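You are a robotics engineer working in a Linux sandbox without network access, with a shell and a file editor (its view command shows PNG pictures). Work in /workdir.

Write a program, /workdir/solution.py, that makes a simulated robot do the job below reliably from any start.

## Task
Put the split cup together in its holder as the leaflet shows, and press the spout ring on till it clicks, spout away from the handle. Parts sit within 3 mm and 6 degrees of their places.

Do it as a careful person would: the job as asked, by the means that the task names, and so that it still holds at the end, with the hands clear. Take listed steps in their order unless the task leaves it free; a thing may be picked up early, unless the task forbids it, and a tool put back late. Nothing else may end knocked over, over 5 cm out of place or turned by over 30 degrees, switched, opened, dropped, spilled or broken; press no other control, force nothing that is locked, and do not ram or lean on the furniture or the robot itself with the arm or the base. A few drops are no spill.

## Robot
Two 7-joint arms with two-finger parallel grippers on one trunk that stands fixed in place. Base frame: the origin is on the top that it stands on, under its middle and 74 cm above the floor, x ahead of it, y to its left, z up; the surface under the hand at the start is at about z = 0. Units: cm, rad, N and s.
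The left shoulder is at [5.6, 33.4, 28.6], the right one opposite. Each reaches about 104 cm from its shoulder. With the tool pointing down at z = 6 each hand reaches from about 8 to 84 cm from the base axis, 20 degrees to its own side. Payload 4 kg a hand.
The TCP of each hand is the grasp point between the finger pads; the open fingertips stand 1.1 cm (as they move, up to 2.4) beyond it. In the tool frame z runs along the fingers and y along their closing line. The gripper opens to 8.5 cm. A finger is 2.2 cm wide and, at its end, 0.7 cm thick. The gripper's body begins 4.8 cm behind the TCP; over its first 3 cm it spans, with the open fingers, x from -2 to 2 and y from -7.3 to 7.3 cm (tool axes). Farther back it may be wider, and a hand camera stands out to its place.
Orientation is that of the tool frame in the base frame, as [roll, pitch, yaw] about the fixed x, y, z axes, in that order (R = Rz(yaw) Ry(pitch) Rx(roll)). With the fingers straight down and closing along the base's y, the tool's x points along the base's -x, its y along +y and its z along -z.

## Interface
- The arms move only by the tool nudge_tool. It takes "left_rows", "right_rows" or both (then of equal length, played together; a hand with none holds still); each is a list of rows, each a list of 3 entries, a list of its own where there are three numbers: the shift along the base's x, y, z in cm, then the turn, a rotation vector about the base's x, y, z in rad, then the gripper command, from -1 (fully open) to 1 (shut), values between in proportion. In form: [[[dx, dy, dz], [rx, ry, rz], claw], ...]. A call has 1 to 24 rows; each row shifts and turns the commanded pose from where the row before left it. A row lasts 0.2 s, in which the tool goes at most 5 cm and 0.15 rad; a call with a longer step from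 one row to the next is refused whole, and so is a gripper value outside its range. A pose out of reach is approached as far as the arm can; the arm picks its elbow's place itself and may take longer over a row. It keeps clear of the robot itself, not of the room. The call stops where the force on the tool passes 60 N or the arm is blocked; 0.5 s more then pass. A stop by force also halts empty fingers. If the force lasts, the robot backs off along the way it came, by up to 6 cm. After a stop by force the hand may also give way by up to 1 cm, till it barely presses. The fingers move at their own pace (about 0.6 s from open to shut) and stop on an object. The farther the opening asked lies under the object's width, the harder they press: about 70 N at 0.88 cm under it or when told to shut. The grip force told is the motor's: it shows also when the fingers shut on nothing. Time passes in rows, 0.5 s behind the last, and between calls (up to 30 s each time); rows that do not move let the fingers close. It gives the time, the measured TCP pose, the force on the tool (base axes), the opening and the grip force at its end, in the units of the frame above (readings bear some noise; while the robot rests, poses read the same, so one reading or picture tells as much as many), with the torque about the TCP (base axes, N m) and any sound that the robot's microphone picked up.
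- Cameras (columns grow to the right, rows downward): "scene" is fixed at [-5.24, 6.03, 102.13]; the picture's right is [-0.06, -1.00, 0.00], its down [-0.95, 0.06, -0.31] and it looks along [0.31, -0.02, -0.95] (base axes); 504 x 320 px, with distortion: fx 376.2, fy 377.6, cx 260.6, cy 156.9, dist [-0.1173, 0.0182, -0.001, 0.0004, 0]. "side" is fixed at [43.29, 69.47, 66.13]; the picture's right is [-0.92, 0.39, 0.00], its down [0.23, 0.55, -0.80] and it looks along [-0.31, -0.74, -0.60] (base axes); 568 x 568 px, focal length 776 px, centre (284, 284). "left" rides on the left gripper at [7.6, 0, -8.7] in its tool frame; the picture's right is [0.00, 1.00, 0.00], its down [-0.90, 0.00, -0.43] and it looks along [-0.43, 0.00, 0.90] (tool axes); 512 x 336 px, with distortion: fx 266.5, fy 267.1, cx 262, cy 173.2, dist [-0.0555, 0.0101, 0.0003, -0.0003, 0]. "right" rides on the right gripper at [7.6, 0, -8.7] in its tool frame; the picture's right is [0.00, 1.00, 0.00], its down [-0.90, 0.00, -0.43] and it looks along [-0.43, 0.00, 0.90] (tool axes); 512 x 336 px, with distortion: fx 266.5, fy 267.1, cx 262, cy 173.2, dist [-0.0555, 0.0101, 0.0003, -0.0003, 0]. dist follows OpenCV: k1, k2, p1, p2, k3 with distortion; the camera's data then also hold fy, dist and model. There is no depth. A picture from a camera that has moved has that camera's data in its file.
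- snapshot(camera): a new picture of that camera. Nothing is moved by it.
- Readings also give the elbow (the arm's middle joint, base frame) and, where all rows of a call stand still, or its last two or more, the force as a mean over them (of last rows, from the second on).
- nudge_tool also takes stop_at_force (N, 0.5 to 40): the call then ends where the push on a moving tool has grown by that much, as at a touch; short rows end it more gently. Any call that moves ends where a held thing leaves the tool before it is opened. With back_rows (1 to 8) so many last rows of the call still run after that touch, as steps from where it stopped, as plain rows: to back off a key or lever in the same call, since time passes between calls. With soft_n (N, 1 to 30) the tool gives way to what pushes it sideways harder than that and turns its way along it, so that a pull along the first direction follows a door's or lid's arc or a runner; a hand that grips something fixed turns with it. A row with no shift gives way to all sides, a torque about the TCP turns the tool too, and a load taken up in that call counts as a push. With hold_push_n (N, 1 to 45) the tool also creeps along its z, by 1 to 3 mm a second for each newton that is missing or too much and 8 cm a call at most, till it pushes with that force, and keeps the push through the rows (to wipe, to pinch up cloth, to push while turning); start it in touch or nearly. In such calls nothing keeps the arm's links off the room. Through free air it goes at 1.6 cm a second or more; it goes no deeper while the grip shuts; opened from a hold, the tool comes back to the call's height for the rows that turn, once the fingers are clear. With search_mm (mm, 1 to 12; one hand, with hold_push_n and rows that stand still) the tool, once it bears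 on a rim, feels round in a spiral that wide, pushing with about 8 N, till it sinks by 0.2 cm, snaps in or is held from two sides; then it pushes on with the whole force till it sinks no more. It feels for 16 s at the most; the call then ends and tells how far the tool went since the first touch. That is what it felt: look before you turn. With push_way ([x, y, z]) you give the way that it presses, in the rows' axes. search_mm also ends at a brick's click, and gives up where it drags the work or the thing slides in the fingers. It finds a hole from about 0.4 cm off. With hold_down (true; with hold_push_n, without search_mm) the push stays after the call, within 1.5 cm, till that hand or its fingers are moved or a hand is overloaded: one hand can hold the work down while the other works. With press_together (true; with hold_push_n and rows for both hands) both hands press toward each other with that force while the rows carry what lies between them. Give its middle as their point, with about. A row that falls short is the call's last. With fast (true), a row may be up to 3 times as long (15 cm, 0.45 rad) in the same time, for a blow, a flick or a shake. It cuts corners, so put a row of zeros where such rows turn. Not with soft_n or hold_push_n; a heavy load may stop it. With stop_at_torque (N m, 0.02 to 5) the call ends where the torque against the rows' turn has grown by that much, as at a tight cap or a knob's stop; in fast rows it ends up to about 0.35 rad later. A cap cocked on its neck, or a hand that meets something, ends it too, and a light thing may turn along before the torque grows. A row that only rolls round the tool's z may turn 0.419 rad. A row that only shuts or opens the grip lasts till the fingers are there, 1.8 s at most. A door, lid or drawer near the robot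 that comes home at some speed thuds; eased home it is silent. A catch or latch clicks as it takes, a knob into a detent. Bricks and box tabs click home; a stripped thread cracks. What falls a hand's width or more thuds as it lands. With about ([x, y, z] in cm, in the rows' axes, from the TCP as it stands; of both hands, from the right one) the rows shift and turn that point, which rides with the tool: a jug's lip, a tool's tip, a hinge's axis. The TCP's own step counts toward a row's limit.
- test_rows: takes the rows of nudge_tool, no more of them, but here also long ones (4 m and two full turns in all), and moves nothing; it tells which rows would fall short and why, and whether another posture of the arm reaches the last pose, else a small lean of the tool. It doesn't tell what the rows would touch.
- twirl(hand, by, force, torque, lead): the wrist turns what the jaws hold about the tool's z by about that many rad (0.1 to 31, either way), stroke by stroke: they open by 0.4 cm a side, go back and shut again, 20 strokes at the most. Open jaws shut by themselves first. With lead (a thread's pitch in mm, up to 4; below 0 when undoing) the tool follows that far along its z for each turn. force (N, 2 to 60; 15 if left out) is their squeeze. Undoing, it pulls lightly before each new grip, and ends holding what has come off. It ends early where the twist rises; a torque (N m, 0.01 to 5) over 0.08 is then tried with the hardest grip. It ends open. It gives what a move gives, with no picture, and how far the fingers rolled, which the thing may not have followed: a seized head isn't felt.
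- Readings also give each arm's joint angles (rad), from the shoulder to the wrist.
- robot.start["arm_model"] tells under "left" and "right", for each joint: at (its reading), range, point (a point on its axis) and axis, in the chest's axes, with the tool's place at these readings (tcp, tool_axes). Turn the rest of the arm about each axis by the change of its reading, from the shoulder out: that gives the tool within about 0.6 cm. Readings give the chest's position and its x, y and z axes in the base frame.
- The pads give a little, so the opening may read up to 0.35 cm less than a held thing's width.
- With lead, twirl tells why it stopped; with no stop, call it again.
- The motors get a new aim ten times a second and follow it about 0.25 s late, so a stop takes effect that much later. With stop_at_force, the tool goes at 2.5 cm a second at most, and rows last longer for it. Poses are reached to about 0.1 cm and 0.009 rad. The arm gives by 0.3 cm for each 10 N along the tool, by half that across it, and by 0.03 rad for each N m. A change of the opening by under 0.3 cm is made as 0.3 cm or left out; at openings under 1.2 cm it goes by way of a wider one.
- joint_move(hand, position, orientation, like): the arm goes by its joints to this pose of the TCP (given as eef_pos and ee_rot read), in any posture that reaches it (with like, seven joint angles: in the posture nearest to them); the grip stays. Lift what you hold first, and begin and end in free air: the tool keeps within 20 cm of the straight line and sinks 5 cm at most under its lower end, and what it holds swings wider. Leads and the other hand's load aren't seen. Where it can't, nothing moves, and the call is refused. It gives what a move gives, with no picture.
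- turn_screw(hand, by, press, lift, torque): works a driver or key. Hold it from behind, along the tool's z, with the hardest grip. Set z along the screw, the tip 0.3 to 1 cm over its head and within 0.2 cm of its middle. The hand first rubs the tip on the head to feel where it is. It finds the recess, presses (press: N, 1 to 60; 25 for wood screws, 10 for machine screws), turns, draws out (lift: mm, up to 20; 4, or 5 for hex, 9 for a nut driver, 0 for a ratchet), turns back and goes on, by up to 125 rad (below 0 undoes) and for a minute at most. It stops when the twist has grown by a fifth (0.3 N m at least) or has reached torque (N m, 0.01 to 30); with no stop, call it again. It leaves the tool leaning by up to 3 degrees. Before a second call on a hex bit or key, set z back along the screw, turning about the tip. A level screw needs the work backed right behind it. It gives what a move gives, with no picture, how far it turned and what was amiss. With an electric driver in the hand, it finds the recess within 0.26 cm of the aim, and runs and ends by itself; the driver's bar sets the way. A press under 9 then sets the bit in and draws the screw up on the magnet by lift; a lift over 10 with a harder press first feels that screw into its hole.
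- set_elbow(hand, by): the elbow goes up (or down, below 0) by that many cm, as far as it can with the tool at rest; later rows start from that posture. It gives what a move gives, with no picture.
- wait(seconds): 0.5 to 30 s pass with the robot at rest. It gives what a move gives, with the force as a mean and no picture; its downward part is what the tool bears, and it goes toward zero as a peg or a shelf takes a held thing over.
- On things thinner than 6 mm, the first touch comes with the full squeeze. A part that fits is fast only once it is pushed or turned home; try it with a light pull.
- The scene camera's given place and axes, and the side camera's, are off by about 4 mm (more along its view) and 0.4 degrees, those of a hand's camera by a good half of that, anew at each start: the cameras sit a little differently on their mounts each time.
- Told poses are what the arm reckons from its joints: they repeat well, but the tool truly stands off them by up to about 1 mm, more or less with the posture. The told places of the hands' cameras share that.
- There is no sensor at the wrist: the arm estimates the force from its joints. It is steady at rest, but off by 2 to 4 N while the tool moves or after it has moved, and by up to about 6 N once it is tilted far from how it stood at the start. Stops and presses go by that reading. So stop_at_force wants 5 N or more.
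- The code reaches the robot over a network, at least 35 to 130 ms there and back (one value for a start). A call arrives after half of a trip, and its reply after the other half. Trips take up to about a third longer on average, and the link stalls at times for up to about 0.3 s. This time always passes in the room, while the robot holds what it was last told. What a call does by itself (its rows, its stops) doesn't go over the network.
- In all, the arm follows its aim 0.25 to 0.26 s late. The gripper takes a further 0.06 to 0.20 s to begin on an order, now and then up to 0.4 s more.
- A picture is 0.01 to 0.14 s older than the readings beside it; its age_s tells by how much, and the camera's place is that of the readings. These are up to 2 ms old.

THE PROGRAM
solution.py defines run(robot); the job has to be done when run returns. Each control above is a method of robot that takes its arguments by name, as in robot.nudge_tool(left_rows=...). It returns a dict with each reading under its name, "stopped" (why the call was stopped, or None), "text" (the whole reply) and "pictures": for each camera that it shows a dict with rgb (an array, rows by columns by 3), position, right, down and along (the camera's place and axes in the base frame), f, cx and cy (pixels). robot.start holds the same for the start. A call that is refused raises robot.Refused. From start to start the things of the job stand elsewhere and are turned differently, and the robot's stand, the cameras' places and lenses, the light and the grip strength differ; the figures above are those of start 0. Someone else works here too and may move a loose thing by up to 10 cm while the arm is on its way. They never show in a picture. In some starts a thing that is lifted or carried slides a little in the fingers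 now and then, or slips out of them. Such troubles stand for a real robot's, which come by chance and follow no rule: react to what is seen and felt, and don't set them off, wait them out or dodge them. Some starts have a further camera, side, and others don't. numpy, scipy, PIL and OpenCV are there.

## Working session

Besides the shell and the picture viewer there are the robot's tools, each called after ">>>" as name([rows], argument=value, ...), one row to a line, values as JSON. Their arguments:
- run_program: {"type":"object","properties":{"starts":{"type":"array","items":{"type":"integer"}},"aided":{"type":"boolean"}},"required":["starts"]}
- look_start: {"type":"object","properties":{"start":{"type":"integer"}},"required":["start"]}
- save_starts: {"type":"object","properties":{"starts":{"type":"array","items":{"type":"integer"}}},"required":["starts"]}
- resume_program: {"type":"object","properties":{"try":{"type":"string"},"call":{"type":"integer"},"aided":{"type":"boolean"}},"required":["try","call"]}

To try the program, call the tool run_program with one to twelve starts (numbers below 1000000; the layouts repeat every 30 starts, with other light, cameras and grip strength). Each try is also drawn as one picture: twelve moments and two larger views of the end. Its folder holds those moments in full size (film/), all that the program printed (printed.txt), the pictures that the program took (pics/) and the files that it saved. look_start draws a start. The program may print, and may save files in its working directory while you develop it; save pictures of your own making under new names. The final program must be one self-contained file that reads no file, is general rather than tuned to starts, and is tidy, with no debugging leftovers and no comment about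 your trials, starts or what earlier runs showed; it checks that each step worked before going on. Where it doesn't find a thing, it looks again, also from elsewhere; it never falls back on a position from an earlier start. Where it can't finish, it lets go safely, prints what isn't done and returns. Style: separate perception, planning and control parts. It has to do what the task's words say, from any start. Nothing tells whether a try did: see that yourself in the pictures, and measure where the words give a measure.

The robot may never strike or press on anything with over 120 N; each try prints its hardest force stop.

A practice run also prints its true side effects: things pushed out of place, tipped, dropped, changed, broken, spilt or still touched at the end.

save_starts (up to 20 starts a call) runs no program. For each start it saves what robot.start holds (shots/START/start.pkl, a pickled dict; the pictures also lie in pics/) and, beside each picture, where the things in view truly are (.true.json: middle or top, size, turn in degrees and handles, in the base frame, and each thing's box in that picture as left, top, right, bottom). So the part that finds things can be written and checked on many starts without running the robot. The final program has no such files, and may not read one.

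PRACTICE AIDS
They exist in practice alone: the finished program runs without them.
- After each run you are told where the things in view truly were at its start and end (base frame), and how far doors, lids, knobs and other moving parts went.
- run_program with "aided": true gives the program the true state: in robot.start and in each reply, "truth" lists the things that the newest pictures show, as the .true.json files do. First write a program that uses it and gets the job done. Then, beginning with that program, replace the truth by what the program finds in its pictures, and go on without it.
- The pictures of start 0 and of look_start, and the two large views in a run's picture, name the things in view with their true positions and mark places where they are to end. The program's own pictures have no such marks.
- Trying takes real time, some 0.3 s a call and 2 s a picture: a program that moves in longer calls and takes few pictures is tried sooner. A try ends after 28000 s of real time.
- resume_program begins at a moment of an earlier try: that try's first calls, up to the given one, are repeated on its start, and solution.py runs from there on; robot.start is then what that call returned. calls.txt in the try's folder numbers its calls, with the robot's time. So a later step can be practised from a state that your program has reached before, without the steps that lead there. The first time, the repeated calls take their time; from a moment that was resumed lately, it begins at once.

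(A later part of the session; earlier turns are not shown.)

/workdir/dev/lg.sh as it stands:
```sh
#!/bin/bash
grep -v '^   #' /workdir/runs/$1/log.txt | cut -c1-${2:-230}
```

```bash
cd /workdir; ls runs | tail -15; wc -l src/*; dev/lg.sh 025_start96 | head -80
```

```text
022_start73
023_start73
024_start73
025_start100
025_start105
025_start106
025_start109
025_start90
025_start91
025_start93
025_start95
025_start96
025_start97
025_start98
025_start99
  193 src/a_geometry.py
  145 src/b_models.py
  239 src/c_vision.py
  310 src/d_finding.py
  131 src/e_scene.py
  467 src/f_planning.py
  162 src/g_control.py
  379 src/h_job.py
 2026 total
LOOKS 4 of 4
LOOKS 3 of 3
CAL left [25.05  5.03 -0.01 -0.    0.   -0.13] [ 0.19 -0.11  0.    0.14 -0.02 -0.05]
LOOKS 3 of 3
CAL right [25.02  5.   -0.01 -0.    0.   -0.04] [-0.12  0.32  0.12 -0.02 -0.01  0.01]
SPOUT 3.8 at 0.0 here 3.8
SCENE [('yellow divider', array([26.85, 29.48,  3.24])), ('pink divider', array([30.07, 29.71,  2.95])), ('pink divider', array([23.6 , 29.35,  3.65])), ('blue divider', array([17.26, 28.82,  3.99])), ('blue divider', array([20.47
PLAN left 0.18 yellow divider [26.85 29.48  0.55 -0.02 -0.23  3.24] grip 2.4 4.2 0.0 tilt 0.2 0.2 to [25.   5.   5.7]
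FOLLOW yellow divider [0.79] [26.86 29.51  0.53 -0.3   0.2   3.68] was [26.85 29.48  0.55 -0.02 -0.23  3.24]
FOLLOW yellow divider [0.82] [26.73 29.5   0.48 -0.18  1.03  3.69] was [26.86 29.51  0.53 -0.3   0.2   3.68]
GRIP [-0.01  0.05 -0.03  0.1   0.    0.15] 2.41 [ 0.1 -0.2 -0.5]
AIM [   0.16    0.08   12.41   -0.12    0.26 -179.63] x [ 0.069  0.009  0.009 -0.001 -0.     0.001 -0.119  0.05   0.118 -0.005 -0.004 -0.004] [1.   0.56 0.9 ] [132  62 130] 0 0
AIM [  0.08  -0.01   9.59   0.72   0.83 179.64] x [ 0.027  0.036  0.027 -0.    -0.     0.001 -0.006 -0.003 -0.005  0.005  0.004  0.003] [0.98 0.45 0.92] [126  42 133] 0 0
AIM [  0.09   0.05   8.93   0.26   0.01 179.75] x [ 0.033 -0.018  0.022 -0.    -0.     0.001 -0.019  0.011  0.015 -0.001  0.    -0.001] [0.96 0.37 0.9 ] [123  33 130] 0 0
OFF [ -0.07  -0.02   8.95   0.26  -0.08 179.76]
ENTRY yellow divider (0, 0) 7.22 in
DOWN [  0.04   0.08   0.77   0.26  -0.08 179.88]
PLACED yellow divider 0.98
PLAN right 0.16 pink divider [23.6  29.35  0.54  0.06  0.25  3.65] grip 2.4 4.2 0.0 tilt 0.2 0.2 to [26.5  5.   5.7]
FOLLOW pink divider [0.98] [23.65 29.31  0.54  0.26 -0.39  3.6 ] was [23.6  29.35  0.54  0.06  0.25  3.65]
FOLLOW pink divider [0.83] [23.56 29.15  0.53 -0.41 -0.12  2.94] was [23.65 29.31  0.54  0.26 -0.39  3.6 ]
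GRIP [ 0.04 -0.03 -0.03 -0.02  0.12  0.32] 2.41 [ 1.1 -0.2 -3. ]
AIM [ 1.47  0.16 12.56  1.04 -0.05  0.72] x [ 0.045  0.008 -0.008 -0.001  0.001 -0.001  0.053  0.015 -0.107  0.017 -0.002 -0.005] [1.   0.86 0.98] [101  68 128] 0 0
AIM [1.53 0.12 9.51 0.18 0.03 0.24] x [ 0.036  0.004 -0.016 -0.001  0.001 -0.001  0.008 -0.001 -0.038  0.002 -0.004 -0.003] [1.   0.82 0.95] [100  73 124] 0 0
AIM [ 1.62  0.15  8.85  0.22 -0.17 -0.54] x [ 0.009  0.013 -0.032  0.     0.001  0.    -0.002 -0.012  0.039 -0.001  0.004  0.005] [1.   0.54 0.98] [100  47 128] 0 0
OFF [ 1.56  0.07  8.9   0.22 -0.17 -0.54]
ENTRY pink divider (0, 0) 7.22 in
DOWN [ 1.55  0.1   1.03  0.11 -0.17 -0.04]
PLACED pink divider 1.0
PLAN left 0.16 pink divider [30.07 29.71  0.55 -0.11 -0.15  2.95] grip 2.4 4.2 0.0 tilt 0.2 0.2 to [23.5  5.   5.7]
FOLLOW pink divider [0.85] [29.97 29.72  0.52 -0.18  0.69  3.67] was [30.07 29.71  0.55 -0.11 -0.15  2.95]
FOLLOW pink divider [0.88] [29.91 29.71  0.48 -0.18  1.27  3.62] was [29.97 29.72  0.52 -0.18  0.69  3.67]
GRIP [ 0.04  0.06  0.06 -0.26  0.02 -0.13] 2.41 [ 0.4  0.8 -0.7]
AIM [ -1.27  -0.14  12.37   0.19   0.33 179.83] x [ 0.052  0.009  0.008 -0.002  0.     0.002 -0.18   0.051  0.085  0.004  0.004 -0.006] [0.99 0.66 0.9 ] [126  59 103] 0 0
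AIM [ -1.36  -0.12   9.6    0.1    0.59 179.66] x [ 0.025  0.012 -0.003 -0.001 -0.     0.001  0.011 -0.    -0.024  0.004 -0.001  0.006] [0.99 0.39 0.91] [126  30 124] 0 0
AIM [  -1.33   -0.01    8.79   -0.07   -0.1  -179.91] x [ 0.028 -0.006  0.024 -0.    -0.     0.002 -0.021  0.032  0.025  0.001  0.002 -0.   ] [1.   0.29 0.91] [127  21 125] 0 0
OFF [  -1.48   -0.01    8.91   -0.07   -0.1  -179.91]
ENTRY pink divider (0, 0) 7.2 in
DOWN [  -1.42   -0.08    0.81   -0.07   -0.1  -179.91]
PLACED pink divider 0.99
PLAN right 0.05 blue divider [17.26 28.82  0.55 -0.07  0.21  3.99] grip 2.4 4.2 0.0 tilt 0.0 0.0 to [28.   5.   5.7]
FOLLOW blue divider [0.85] [17.31 28.88  0.57  0.05 -0.65  3.9 ] was [17.26 28.82  0.55 -0.07  0.21  3.99]
FOLLOW blue divider [0.75] [17.32 28.86  0.58  0.04 -0.85  3.6 ] was [17.31 28.88  0.57  0.05 -0.65  3.9 ]
GRIP [-0.03  0.02 -0.02  0.08  0.12  0.1 ] 2.41 [-0.4 -0.6 -1.4]
TROUBLE the right hand was stopped: out of reach
PARKFAIL
PARKFAIL
LOOKS 0 of 4
PARKFAIL
PARKFAIL
LOOKS 0 of 5
PARKFAIL
TROUBLE the right hand was stopped: out of reach
PARKFAIL
PARKFAIL
LOOKS 0 of 4
PARKFAIL
PARKFAIL
LOOKS 0 of 5
PARKFAIL
TROUBLE the right hand was stopped: out of reach
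PARKFAIL
PARKFAIL
LOOKS 0 of 4
PARKFAIL
PARKFAIL
LOOKS 0 of 5
PARKFAIL
TROUBLE the right hand was stopped: out of reach
PARKFAIL
PARKFAIL
LOOKS 0 of 4
PARKFAIL
PARKFAIL
LOOKS 0 of 5
PARKFAIL
TROUBLE the right hand was stopped: out of reach
PARKFAIL
PARKFAIL
LOOKS 0 of 4
```

```bash
cd /workdir; cat src/g_control.py
```

```text
# =====================================================================================
# Control
# =====================================================================================


class Trouble(Exception):
    """A step did not go as planned; the job looks again and tries anew."""


class Link:
    """The robot and its latest readings."""

    def __init__(self, robot):
        self.robot, self.readings = robot, dict(robot.start)
        self.snapped = False

    def call(self, name, **arguments):
        try:
            reply = getattr(self.robot, name)(**arguments)
        except self.robot.Refused as refusal:
            raise Trouble(f"{name} was refused: {refusal}")
        self.readings.update(reply)
        self.snapped |= any(line.startswith("heard") and ("snap" in line or "click" in line)
                            for line in reply.get("text", "").splitlines())
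        return reply

    def picture(self, camera):
        return self.call("snapshot", camera=camera)["pictures"][camera]


class Hand:
    """One arm with its gripper and camera.

    aim is the commanded pose of the tool, part what the hand holds and held that part's pose in
    the tool. mount corrects the camera's told place; cup is the cup's pose as this hand sees it.
    """

    def __init__(self, link, side):
        self.link, self.side = link, side
        self.claw = 1 - 2 * min(self.opening / FULL_OPENING, 1.0)
        self.aim, self.mount, self.cup = self.tool, np.eye(4), None
        self.part = self.held = None

    def _read(self, name):
        return np.array(self.link.readings[f"{self.side}_{name}"], float)

    @property
    def tool(self):
        return pose(self._read("eef_pos"), Rotation.from_euler("xyz", self._read("ee_rot")).as_rotvec())

    @property
    def opening(self):
        return float(self._read("width"))

    @property
    def force(self):
        return self._read("force")

    @property
    def twist(self):
        joint = self._read("joint angles")[6] * (1 if self.side == "right" else -1)
        return joint + wrap(twist_of(self.side, self.tool) - joint)

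    @property
    def is_wound(self):
        """While the upper arm stands upright, the joints that roll it drift against each other."""
        return abs(self._read("joint angles")[2]) > 1.0

    @property
    def load(self):
        """The hand and what it holds, in the tool frame."""
        return empty_hand(self.opening) + ([Body(self.part.kind.shape, self.held)] if self.part else [])

    def _rows(self, path):
        return [[(b[:3, 3] - a[:3, 3]).tolist(), turn_between(a, b).tolist(), self.claw]
                for a, b in zip([self.aim] + path, path)]

    def can_follow(self, legs):
        """Whether the arm reaches along these paths, one after the other."""
        stride = int(np.ceil(sum(map(len, legs)) / (24 - len(legs))))
        keys = [tool for leg in legs for tool in leg[::-stride][::-1]]
        try:
            reply = self.link.call("test_rows", **{self.side + "_rows": self._rows(keys)})
        except Trouble:
            return False
        return "fall short" not in reply["text"]

    def follow(self, path, **options):
        """Go through the poses; gives the reason if the arm stopped early."""
        for first in range(0, len(path), 24):
            piece = path[first:first + 24]
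            reply = self.link.call("nudge_tool", **{self.side + "_rows": self._rows(piece)}, **options)
            stopped = reply["stopped"] or ("out of reach" if "out of reach" in reply["text"] else None)
            self.aim = self.tool if stopped else piece[-1]
            if self.part is not None and self.opening < 0.15:
                name, self.part = self.part.kind.name, None
                raise Trouble(f"the {name} slipped out of the fingers")
            if stopped:
                return stopped
        return None

    def move(self, goal, step=3.0, **options):
        """A straight move. Fingers that only touch a thing may be told that it left them; they go on."""
        stopped = self.follow(between(self.aim, goal, step=step), **options)
        if stopped and "left the tool" in stopped and self.part is None:
            stopped = self.follow(between(self.aim, goal, step=step), **options)
        return stopped

    def reach(self, goal, step=3.0, **options):
        """A straight move that has to arrive."""
        stopped = self.move(goal, step, **options)
        if stopped:
            raise Trouble(f"the {self.side} hand was stopped: {stopped}")

    def settle(self, goal, point=(0, 0, 0), within=0.03, tries=4):
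        """Small steps until a point that rides with the tool stands over its place at the goal."""
        for _ in range(tries):
            error = apply(goal, point) - apply(self.tool, point)
            if np.linalg.norm(error[:2]) < within and abs(error[2]) < 0.12:
                break
            self.follow([shifted(self.aim, 0.8 * error)])

    def withdraw(self, length, obstacles):
        self.reach(way_out(self.aim, self.load, obstacles, length), 0.8)

    def route_to(self, goal, obstacles):
        for legs in routes(self.side, self.aim, self.twist, goal, self.load, obstacles, 3.0 if self.part else 4.0):
            if self.can_follow(legs):
                return sum(legs, [])
        return None

    def travel(self, goal, obstacles):
        """Go round the obstacles to a pose in free air, where any offset left by a contact shows."""
        path = self.route_to(goal, obstacles)
        if path is None:
            raise Trouble(f"the {self.side} hand has no way to {goal[:3, 3].round(1)}")
        stopped = self.follow(path)
        distance, angle = gap_between(self.tool, goal)
        if stopped and (distance > 0.6 or angle > 0.05):
            raise Trouble(f"the {self.side} hand did not arrive: {stopped}")
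        if distance > 0.3 or angle > 0.02:
            self.aim = self.tool

    def go_home(self):
        """Go by the joints to the parking place, in the arm's easiest posture; for use high over the table."""
        home = PARKED[self.side]
        try:
            self.link.call("joint_move", hand=self.side, position=home[:3, 3].tolist(), like=PARKED_JOINTS,
                           orientation=Rotation.from_matrix(home[:3, :3]).as_euler("xyz").tolist())
        finally:
            self.aim = self.tool

    def set_opening(self, width):
        claw = float(np.clip(1 - 2 * width / FULL_OPENING, -1, 1))
        if abs(claw - self.claw) > 0.01:
            self.claw = claw
            self.follow([self.aim])

    def look(self):
        return View(self.link.picture(self.side), self.tool, self.opening).correct(self.mount)
```

```bash
cd /workdir; cat src/h_job.py
```

```text
# =====================================================================================
# The job
# =====================================================================================

# Where to try a part that does not go into its guide, beside the place that the pictures give.
ENTRY_OFFSETS = [(0, 0), (0, 0), (0.15, 0), (-0.15, 0), (0, 0.15), (0, -0.15), (0.15, 0.15), (-0.15, -0.15),
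                 (0.15, -0.15), (-0.15, 0.15), (0.3, 0), (-0.3, 0), (0, 0.3), (0, -0.3)]
ATTEMPTS, MOST_PRESS = 8, 51.0


class Job:
    """done counts the leaflet's steps that are finished; plan is the one being carried out."""

    def __init__(self, robot):
        self.link = Link(robot)
        self.hands = {side: Hand(self.link, side) for side in SHOULDERS}
        self.scene = Scene()
        self.done, self.plan, self.tried = 0, None, []

    @property
    def kind(self):
        return STEPS[self.done][0]

    @property
    def goal(self):
        return self.scene.cup @ STEPS[self.done][1]

    # --- Looking. ----------------------------------------------------------------------

    def park(self, hand):
        if gap_between(hand.aim, PARKED[hand.side])[0] < 1 and not hand.is_wound:
            return
        try:
            hand.travel(gate(hand.side, hand.aim), self.scene.bodies())
        except Trouble:
            log("PARKFAIL")  # DEV
            hand.reach(at_height(hand.aim, max(hand.aim[2, 3], 33)), stop_at_force=15)
        hand.go_home()

    def take(self, side):
        """The hand of this side in an easy posture, with the other one out of its way."""
        for hand in sorted(self.hands.values(), key=lambda hand: hand.side == side):
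            if hand.side != side or hand.is_wound:
                self.park(hand)
        return self.hands[side]

    def look_from(self, stations):
        """(hand, view) pairs from those of the stations that can be reached."""
        looks = []
        for side, tool in stations:
            with suppress(Trouble):
                hand = self.take(side)
                hand.set_opening(FULL_OPENING)
                hand.travel(tool, self.scene.bodies())
                looks.append((hand, hand.look()))
        log("LOOKS", len(looks), "of", len(stations))  # DEV
        return looks

    def get_bearings(self):
        """Find the leaflet and the cup, calibrate both hand cameras on the cup, then find the parts."""
        scene = self.scene
        for hand in self.hands.values():
            hand.move(at_height(hand.aim, max(hand.aim[2, 3], PARKED[hand.side][2, 3])))
        for hand in self.hands.values():
            self.park(hand)
        overview, looks = [View(self.link.picture("scene"))], []
        for stations in STATIONS:
            looks += self.look_from(stations)
            views = [view for _, view in looks]
            scene.leaflet = find_leaflet(overview + views)
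            scene.cup = find_cup(views, scene.bodies(HOLDER, CUP))
            if scene.leaflet is not None and scene.cup is not None:
                break
        if scene.cup is None:
            raise Trouble("the cup was not found")
        for side in SHOULDERS:
            looks += self.calibrate(side)
        scene.find_parts([view.correct(hand.mount) for hand, view in looks])
        log("SCENE", [(p.kind.name, None if p.where is None else vec(p.where)[[0, 1, 5]]) for p in scene.parts])  # DEV

    def calibrate(self, side):
        hand, looks = self.hands[side], []
        for twists in ((-1.5, 0, 1.5), (2.2, 0.7, -0.7, -2.2)):
            looks += self.look_from([(side, over_cup(side, self.scene.cup, twist)) for twist in twists])
            found = calibrate([view for _, view in looks], self.scene.cup, self.scene.bodies(HOLDER, CUP))
            if found:
                hand.cup, hand.mount = found
                self.scene.cup = hand.cup
                log("CAL", side, vec(hand.cup), vec(hand.mount))  # DEV
                return looks
        raise Trouble(f"the {side} camera could not be calibrated on the cup")

    def locate(self, part, point, views=()):
        """Look for a lost part round a point from close by; False if it is not there."""
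        views = [view for _, view in self.look_from(round_point(point, self.scene.bodies()))] + list(views)
        at_cup = part.kind is self.kind and np.linalg.norm((point - self.goal[:3, 3])[:2]) < 8
        return bool(views) and self.scene.find_lost(part, views, point, self.goal if at_cup else None)

    def survey(self):
        """Look over the table anew, and from elsewhere if a part of the kind that is next is not found."""
        scene, views = self.scene, []
        for stations in STATIONS:
            views += [view for _, view in self.look_from(stations)]
            if not views:
                continue
            scene.find_parts(views)
            overview = [View(self.link.picture("scene"))]
            for part in scene.loose():
                if part.where is None:
                    points = traces(overview + views, part.kind.colour, scene.bodies())[:2]
                    log("TRACES", part.kind.name, np.round(points, 1).tolist())  # DEV
                    any(self.locate(part, point, views) for point in points + [self.goal[:3, 3]])
            log("SCENE", [(p.kind.name, None if p.where is None else vec(p.where)[[0, 1, 5]]) for p in self.scene.parts])  # DEV
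            if all(part.where is not None for part in scene.loose(self.kind)):
                return

    # --- Taking a part. ----------------------------------------------------------------

    def reachable(self, candidates):
        """The best of the plans that has room and that its arm can follow, or None."""
        for plan in islice(clear_plans(candidates, self.scene.bodies(), self.tried), 30):
            hand = self.take(plan.side)
            if (hand.can_follow(plan_paths(plan, hand.aim, hand.twist))
                    and hand.route_to(backed(plan.part.where @ plan.grip.tool, FAR_LOOK), self.scene.bodies())):
                log("PLAN", plan.side, round(plan.cost, 2), plan.part.kind.name, vec(plan.part.where), "grip", plan.grip.width, plan.grip.opening, round(plan.grip.feel, 1), "tilt", round(tilt_of(plan.part.where @ plan.grip.tool), 2), round(tilt_of(plan.goal @ plan.grip.tool), 2), "to", apply(plan.goal, plan.part.kind.shape.middle).round(1))  # DEV
                return plan
        return None

    def choose(self):
        """A plan for the next part and the action that carries it out. Fallen dividers go before racked ones."""
        scene, goal = self.scene, self.goal
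        known = [part for part in scene.loose(self.kind) if part.where is not None]
        ways = [(self.put_in, lambda part: direct_plans(part, goal)),
                (self.put_aside, lambda part: staging_plans(part, resting_places(scene, part, goal))),
                (self.drag, lambda part: drag_plans(part, scene.bodies(part)) if part.play is not IN_RACK else [])]
        for racked, (action, plans_for) in product((False, True), ways):
            plan = self.reachable([plan for part in known if (part.play is IN_RACK) == racked
                                   for plan in plans_for(part)])
            if plan:
                return plan, action
        raise Trouble(f"no hand can take the {self.kind.name}" if known else f"no {self.kind.name} is in sight")

    def close_in(self, plan):
        """Bring the open hand to the part, looking twice; False if the plan no longer fits."""
        hand, part, grip = self.hands[plan.side], plan.part, plan.grip
        hand.set_opening(grip.opening)
        hand.travel(backed(part.where @ grip.tool, FAR_LOOK), self.scene.bodies())
        for next_distance, search in ((NEAR_LOOK, True), (0.0, False)):
            expected = part.where
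            if not self.scene.follow_part(part, hand.look(), search):
                raise Trouble(f"the {part.kind.name} is not where it was")
            distance, angle = gap_between(part.where, expected)
            if distance > 1.0 or angle > 0.15 or np.isinf(pick_cost(part, grip, self.scene.bodies(part), 0.05)):
                hand.reach(backed(expected @ grip.tool, FAR_LOOK))
                return False
            hand.reach(backed(part.where @ grip.tool, next_distance), 1.0, stop_at_force=12)
        hand.settle(part.where @ grip.tool, within=0.08, tries=2)
        return True

    def pick(self, plan):
        hand, part, grip = self.hands[plan.side], plan.part, plan.grip
        if grip.feel and hand.move(backed(hand.aim, -grip.feel), 0.08, stop_at_force=6):
            hand.move(backed(hand.aim, fingertip(grip.width) - fingertip(grip.opening)), 0.1)
        hand.set_opening(0)
        log("GRIP", vec(inverse(part.where @ grip.tool) @ hand.tool), hand.opening, hand.force)  # DEV
        if abs(hand.opening - grip.width) > 0.3:
            hand.set_opening(grip.opening)
            raise Trouble(f"the fingers did not close on the {part.kind.name} as they should")
        hand.part, hand.held = part, centred(inverse(hand.tool) @ part.where, grip)
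        part.lose()
        hand.withdraw(10, self.scene.bodies())

    # --- Putting a part down or in. ----------------------------------------------------

    def let_go(self, hand):
        part, hand.part = hand.part, None
        part.where = hand.tool @ hand.held
        hand.set_opening(hand.opening + LET_GO)
        hand.reach(backed(hand.aim, BACK_OFF), 1.5)

    def set_down(self, hand, goal):
        """Lower the held part to the table until it touches, and let it go there."""
        tool = goal @ inverse(hand.held)
        hand.travel(shifted(tool, 4 * UP), self.scene.bodies())
        if not hand.move(shifted(tool, 1.0 * UP), 0.3, stop_at_force=8):
            hand.move(shifted(tool, -1.5 * UP), 0.1, stop_at_force=6)
        self.let_go(hand)

    def find_again(self, plan):
        if not self.locate(plan.part, apply(plan.goal, plan.part.kind.shape.middle)):
            raise Trouble(f"the {plan.part.kind.name} is not seen where it was left")

    def put_aside(self, plan):
        """Lay the part on a free place, to take it anew from there."""
        self.pick(plan)
        self.set_down(self.hands[plan.side], plan.goal)
        self.find_again(plan)

    def drag(self, plan):
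        """Pull the part over the table with shut fingertips."""
        hand, part = self.hands[plan.side], plan.part
        shift = (plan.goal[:3, 3] - part.where[:3, 3]) * (1, 1, 0)
        if not hand.move(shifted(hand.aim, -2 * UP), 0.1, stop_at_force=6):
            raise Trouble(f"the fingertips did not meet the {part.kind.name}")
        hand.move(shifted(hand.aim, shift), 0.5, hold_push_n=7, push_way=[0, 0, -1])
        hand.aim, part.where = hand.tool, plan.goal
        hand.withdraw(8, self.scene.bodies(part))
        self.find_again(plan)

    def take_aim(self, hand):
        """Look at the held part over the cup; gives the cup's pose as seen from here."""
        kind = hand.part.kind
        cup, held, in_place, seen = self.scene.sight_held(hand.look(), hand.cup, kind, hand.held, hand.opening)
        if not in_place:
            raise Trouble("the cup is not seen in its place")
        if not seen:
            raise Trouble(f"the {kind.name} is not seen in the fingers")
        hand.held = held
        return cup

    def insert(self, hand, goal):
        """Lower the held part into its guide toward the goal, a pose in the cup; gives the height left."""
        kind = hand.part.kind
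        bottom = kind.shape.underside(goal)

        def tool_at(z, offset=(0, 0)):
            return cup @ shifted(goal, (*offset, z - bottom)) @ inverse(hand.held)

        def height():
            return kind.shape.underside(inverse(cup) @ hand.tool @ hand.held)

        cup = hand.cup
        hand.travel(tool_at(HOVER), self.scene.bodies())
        cup = self.take_aim(hand)
        hand.reach(tool_at(CUP_RIM + 1.0), 1.5)
        cup = self.take_aim(hand)
        for offset in ENTRY_OFFSETS:
            hand.move(tool_at(kind.entry + 0.3, offset), 0.5, stop_at_force=8)
            cup = self.take_aim(hand)
            hand.settle(tool_at(kind.entry + 0.25, offset), apply(hand.held, kind.shape.middle))
            log("OFF", vec(inverse(cup) @ hand.tool @ hand.held))  # DEV
            hand.move(shifted(hand.aim, (kind.guided - 0.35 - kind.entry - 0.25) * UP), 0.12, stop_at_force=8)
            log("ENTRY", kind.name, offset, round(height(), 2), "in" if height() < kind.guided else "BLOCK")  # DEV
            if height() < kind.guided:
                break
        else:
            raise Trouble(f"the {kind.name} does not enter")
        if height() > bottom + 1:
            if not hand.move(tool_at(bottom + 0.7, np.divide(offset, 2)), 0.5, stop_at_force=12):
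                hand.move(tool_at(bottom - 0.5, np.divide(offset, 2)), 0.1, stop_at_force=7)
        log("DOWN", vec(inverse(cup) @ hand.tool @ hand.held))  # DEV
        return height() - bottom

    def put_in(self, plan):
        """Put the part in its place and see that it is there. No guide sets the ring's turn, so that is measured."""
        hand, part = self.hands[plan.side], plan.part
        goal = inverse(self.scene.cup) @ plan.goal
        self.pick(plan)
        short = self.insert(hand, goal)
        self.let_go(hand)
        if part.kind is not RING and short < 0.5 and self.scene.sight_placed(part, hand.look(), hand.cup @ goal):
            part.where = plan.goal
        else:
            self.find_again(plan)

    def over_ring(self, ring):
        """Bring a hand over the ring; gives it and the pose in which both fingertips meet the collar."""
        for side, tool in press_poses(self.scene, ring):
            hand = self.take(side)
            hand.set_opening(FULL_OPENING)
            above = shifted(hand.cup @ tool, 4 * UP)
            if hand.route_to(above, self.scene.bodies()):
                hand.travel(above, self.scene.bodies())
                offset = self.scene.sight_ring(ring, hand.look(), hand.cup @ STEPS[-1][1])
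                if offset is None:
                    raise Trouble("the ring is not seen on the cup")
                return hand, shifted(hand.cup @ tool, offset)
        raise Trouble("no hand can reach over the ring")

    def press_ring(self, ring):
        """Press until the ring clicks. The fingers are fully open, since only at their stop are they stiff."""
        hand, tool = self.over_ring(ring)
        hand.reach(shifted(tool, 0.8 * UP), 1.0, stop_at_force=12)
        hand.settle(shifted(tool, 0.8 * UP), within=0.06, tries=3)
        hand.move(shifted(hand.aim, -1.6 * UP), 0.1, stop_at_force=6)
        touch = hand.tool[2, 3]
        for _ in range(12):
            if self.link.snapped or hand.force[2] > MOST_PRESS or hand.tool[2, 3] < touch - 0.5:
                break
            hand.reach(shifted(hand.aim, -0.22 * UP))
        hand.reach(shifted(tool, 6 * UP), 1.0)
        if not self.link.snapped:
            raise Trouble("the ring did not click")
        ring.where = at_height(self.goal, RING_HOME)
        if not self.scene.sight_placed(ring, hand.look(), ring.where):
            print("The ring clicked, but is not clearly seen on the cup.")

    # --- The whole. --------------------------------------------------------------------

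    def do_step(self):
        """Bring a part of the next kind to its goal, by way of the table if one grip will not do."""
        for _ in range(ATTEMPTS):
            for part in self.scene.loose(self.kind):
                if part.where is not None and part.kind.apart(part.where, self.goal) < 0.6:
                    if part.kind is RING:
                        self.press_ring(part)
                    else:
                        part.where = self.goal
                    part.placed = True
                    return
            self.plan, action = self.choose()
            self.tried.append((self.plan.side, self.plan.part.where @ self.plan.grip.tool))
            if self.close_in(self.plan):
                action(self.plan)
        raise Trouble(f"the {self.kind.name} does not come to its place")

    def empty(self, hand):
        """Lay what a hand holds on a free place of the table."""
        grip = Grip(inverse(hand.held), hand.opening, hand.opening)
        plans = put_downs(hand.side, hand.part, grip, resting_places(self.scene, hand.part, self.goal))
        for plan in sorted(plans, key=lambda plan: plan.cost)[:10]:
            if hand.route_to(shifted(plan.goal @ grip.tool, 4 * UP), self.scene.bodies()):
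                return self.set_down(hand, plan.goal)
        hand.move(at_height(hand.aim, 0), 0.3, stop_at_force=7)
        self.let_go(hand)

    def back_out(self):
        """After a trouble, get both hands free and empty."""
        for hand in self.hands.values():
            with suppress(Trouble):
                if hand.aim[2, 3] < 25:
                    hand.withdraw(10, self.scene.bodies())
            with suppress(Trouble):
                if hand.part is not None:
                    self.empty(hand)
        if self.plan is not None:
            self.plan.part.lose()
        self.plan = None

    def persist(self, action, look_again=None):
        """Try an action until it works."""
        for attempt in range(ATTEMPTS):
            try:
                if attempt and look_again:
                    look_again()
                return action()
            except Trouble as trouble:
                print(f"Trouble: {trouble}.")
                log("TROUBLE", trouble)  # DEV
                self.back_out()
        raise Trouble(f"{ATTEMPTS} attempts failed")

    def assemble(self):
        self.persist(self.get_bearings)
        while self.done < len(STEPS):
            self.link.snapped = False
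            self.persist(self.do_step, self.survey)
            self.done, self.plan, self.tried = self.done + 1, None, []

    def finish(self):
        """Leave the hands open and clear, and say how far the job got."""
        self.back_out()
        for hand in self.hands.values():
            with suppress(Trouble):
                self.park(hand)
        left = [kind.name for kind, _ in STEPS[self.done:]]
        print("Not in place: " + ", ".join(left) + "." if left else "The cup is assembled.")


def run(robot):
    job = Job(robot)
    try:
        job.assemble()
    except Exception as error:
        print(f"Stopped: {error}.")
        log("STOPPED", __import__("traceback").format_exc())  # DEV
    job.finish()
```

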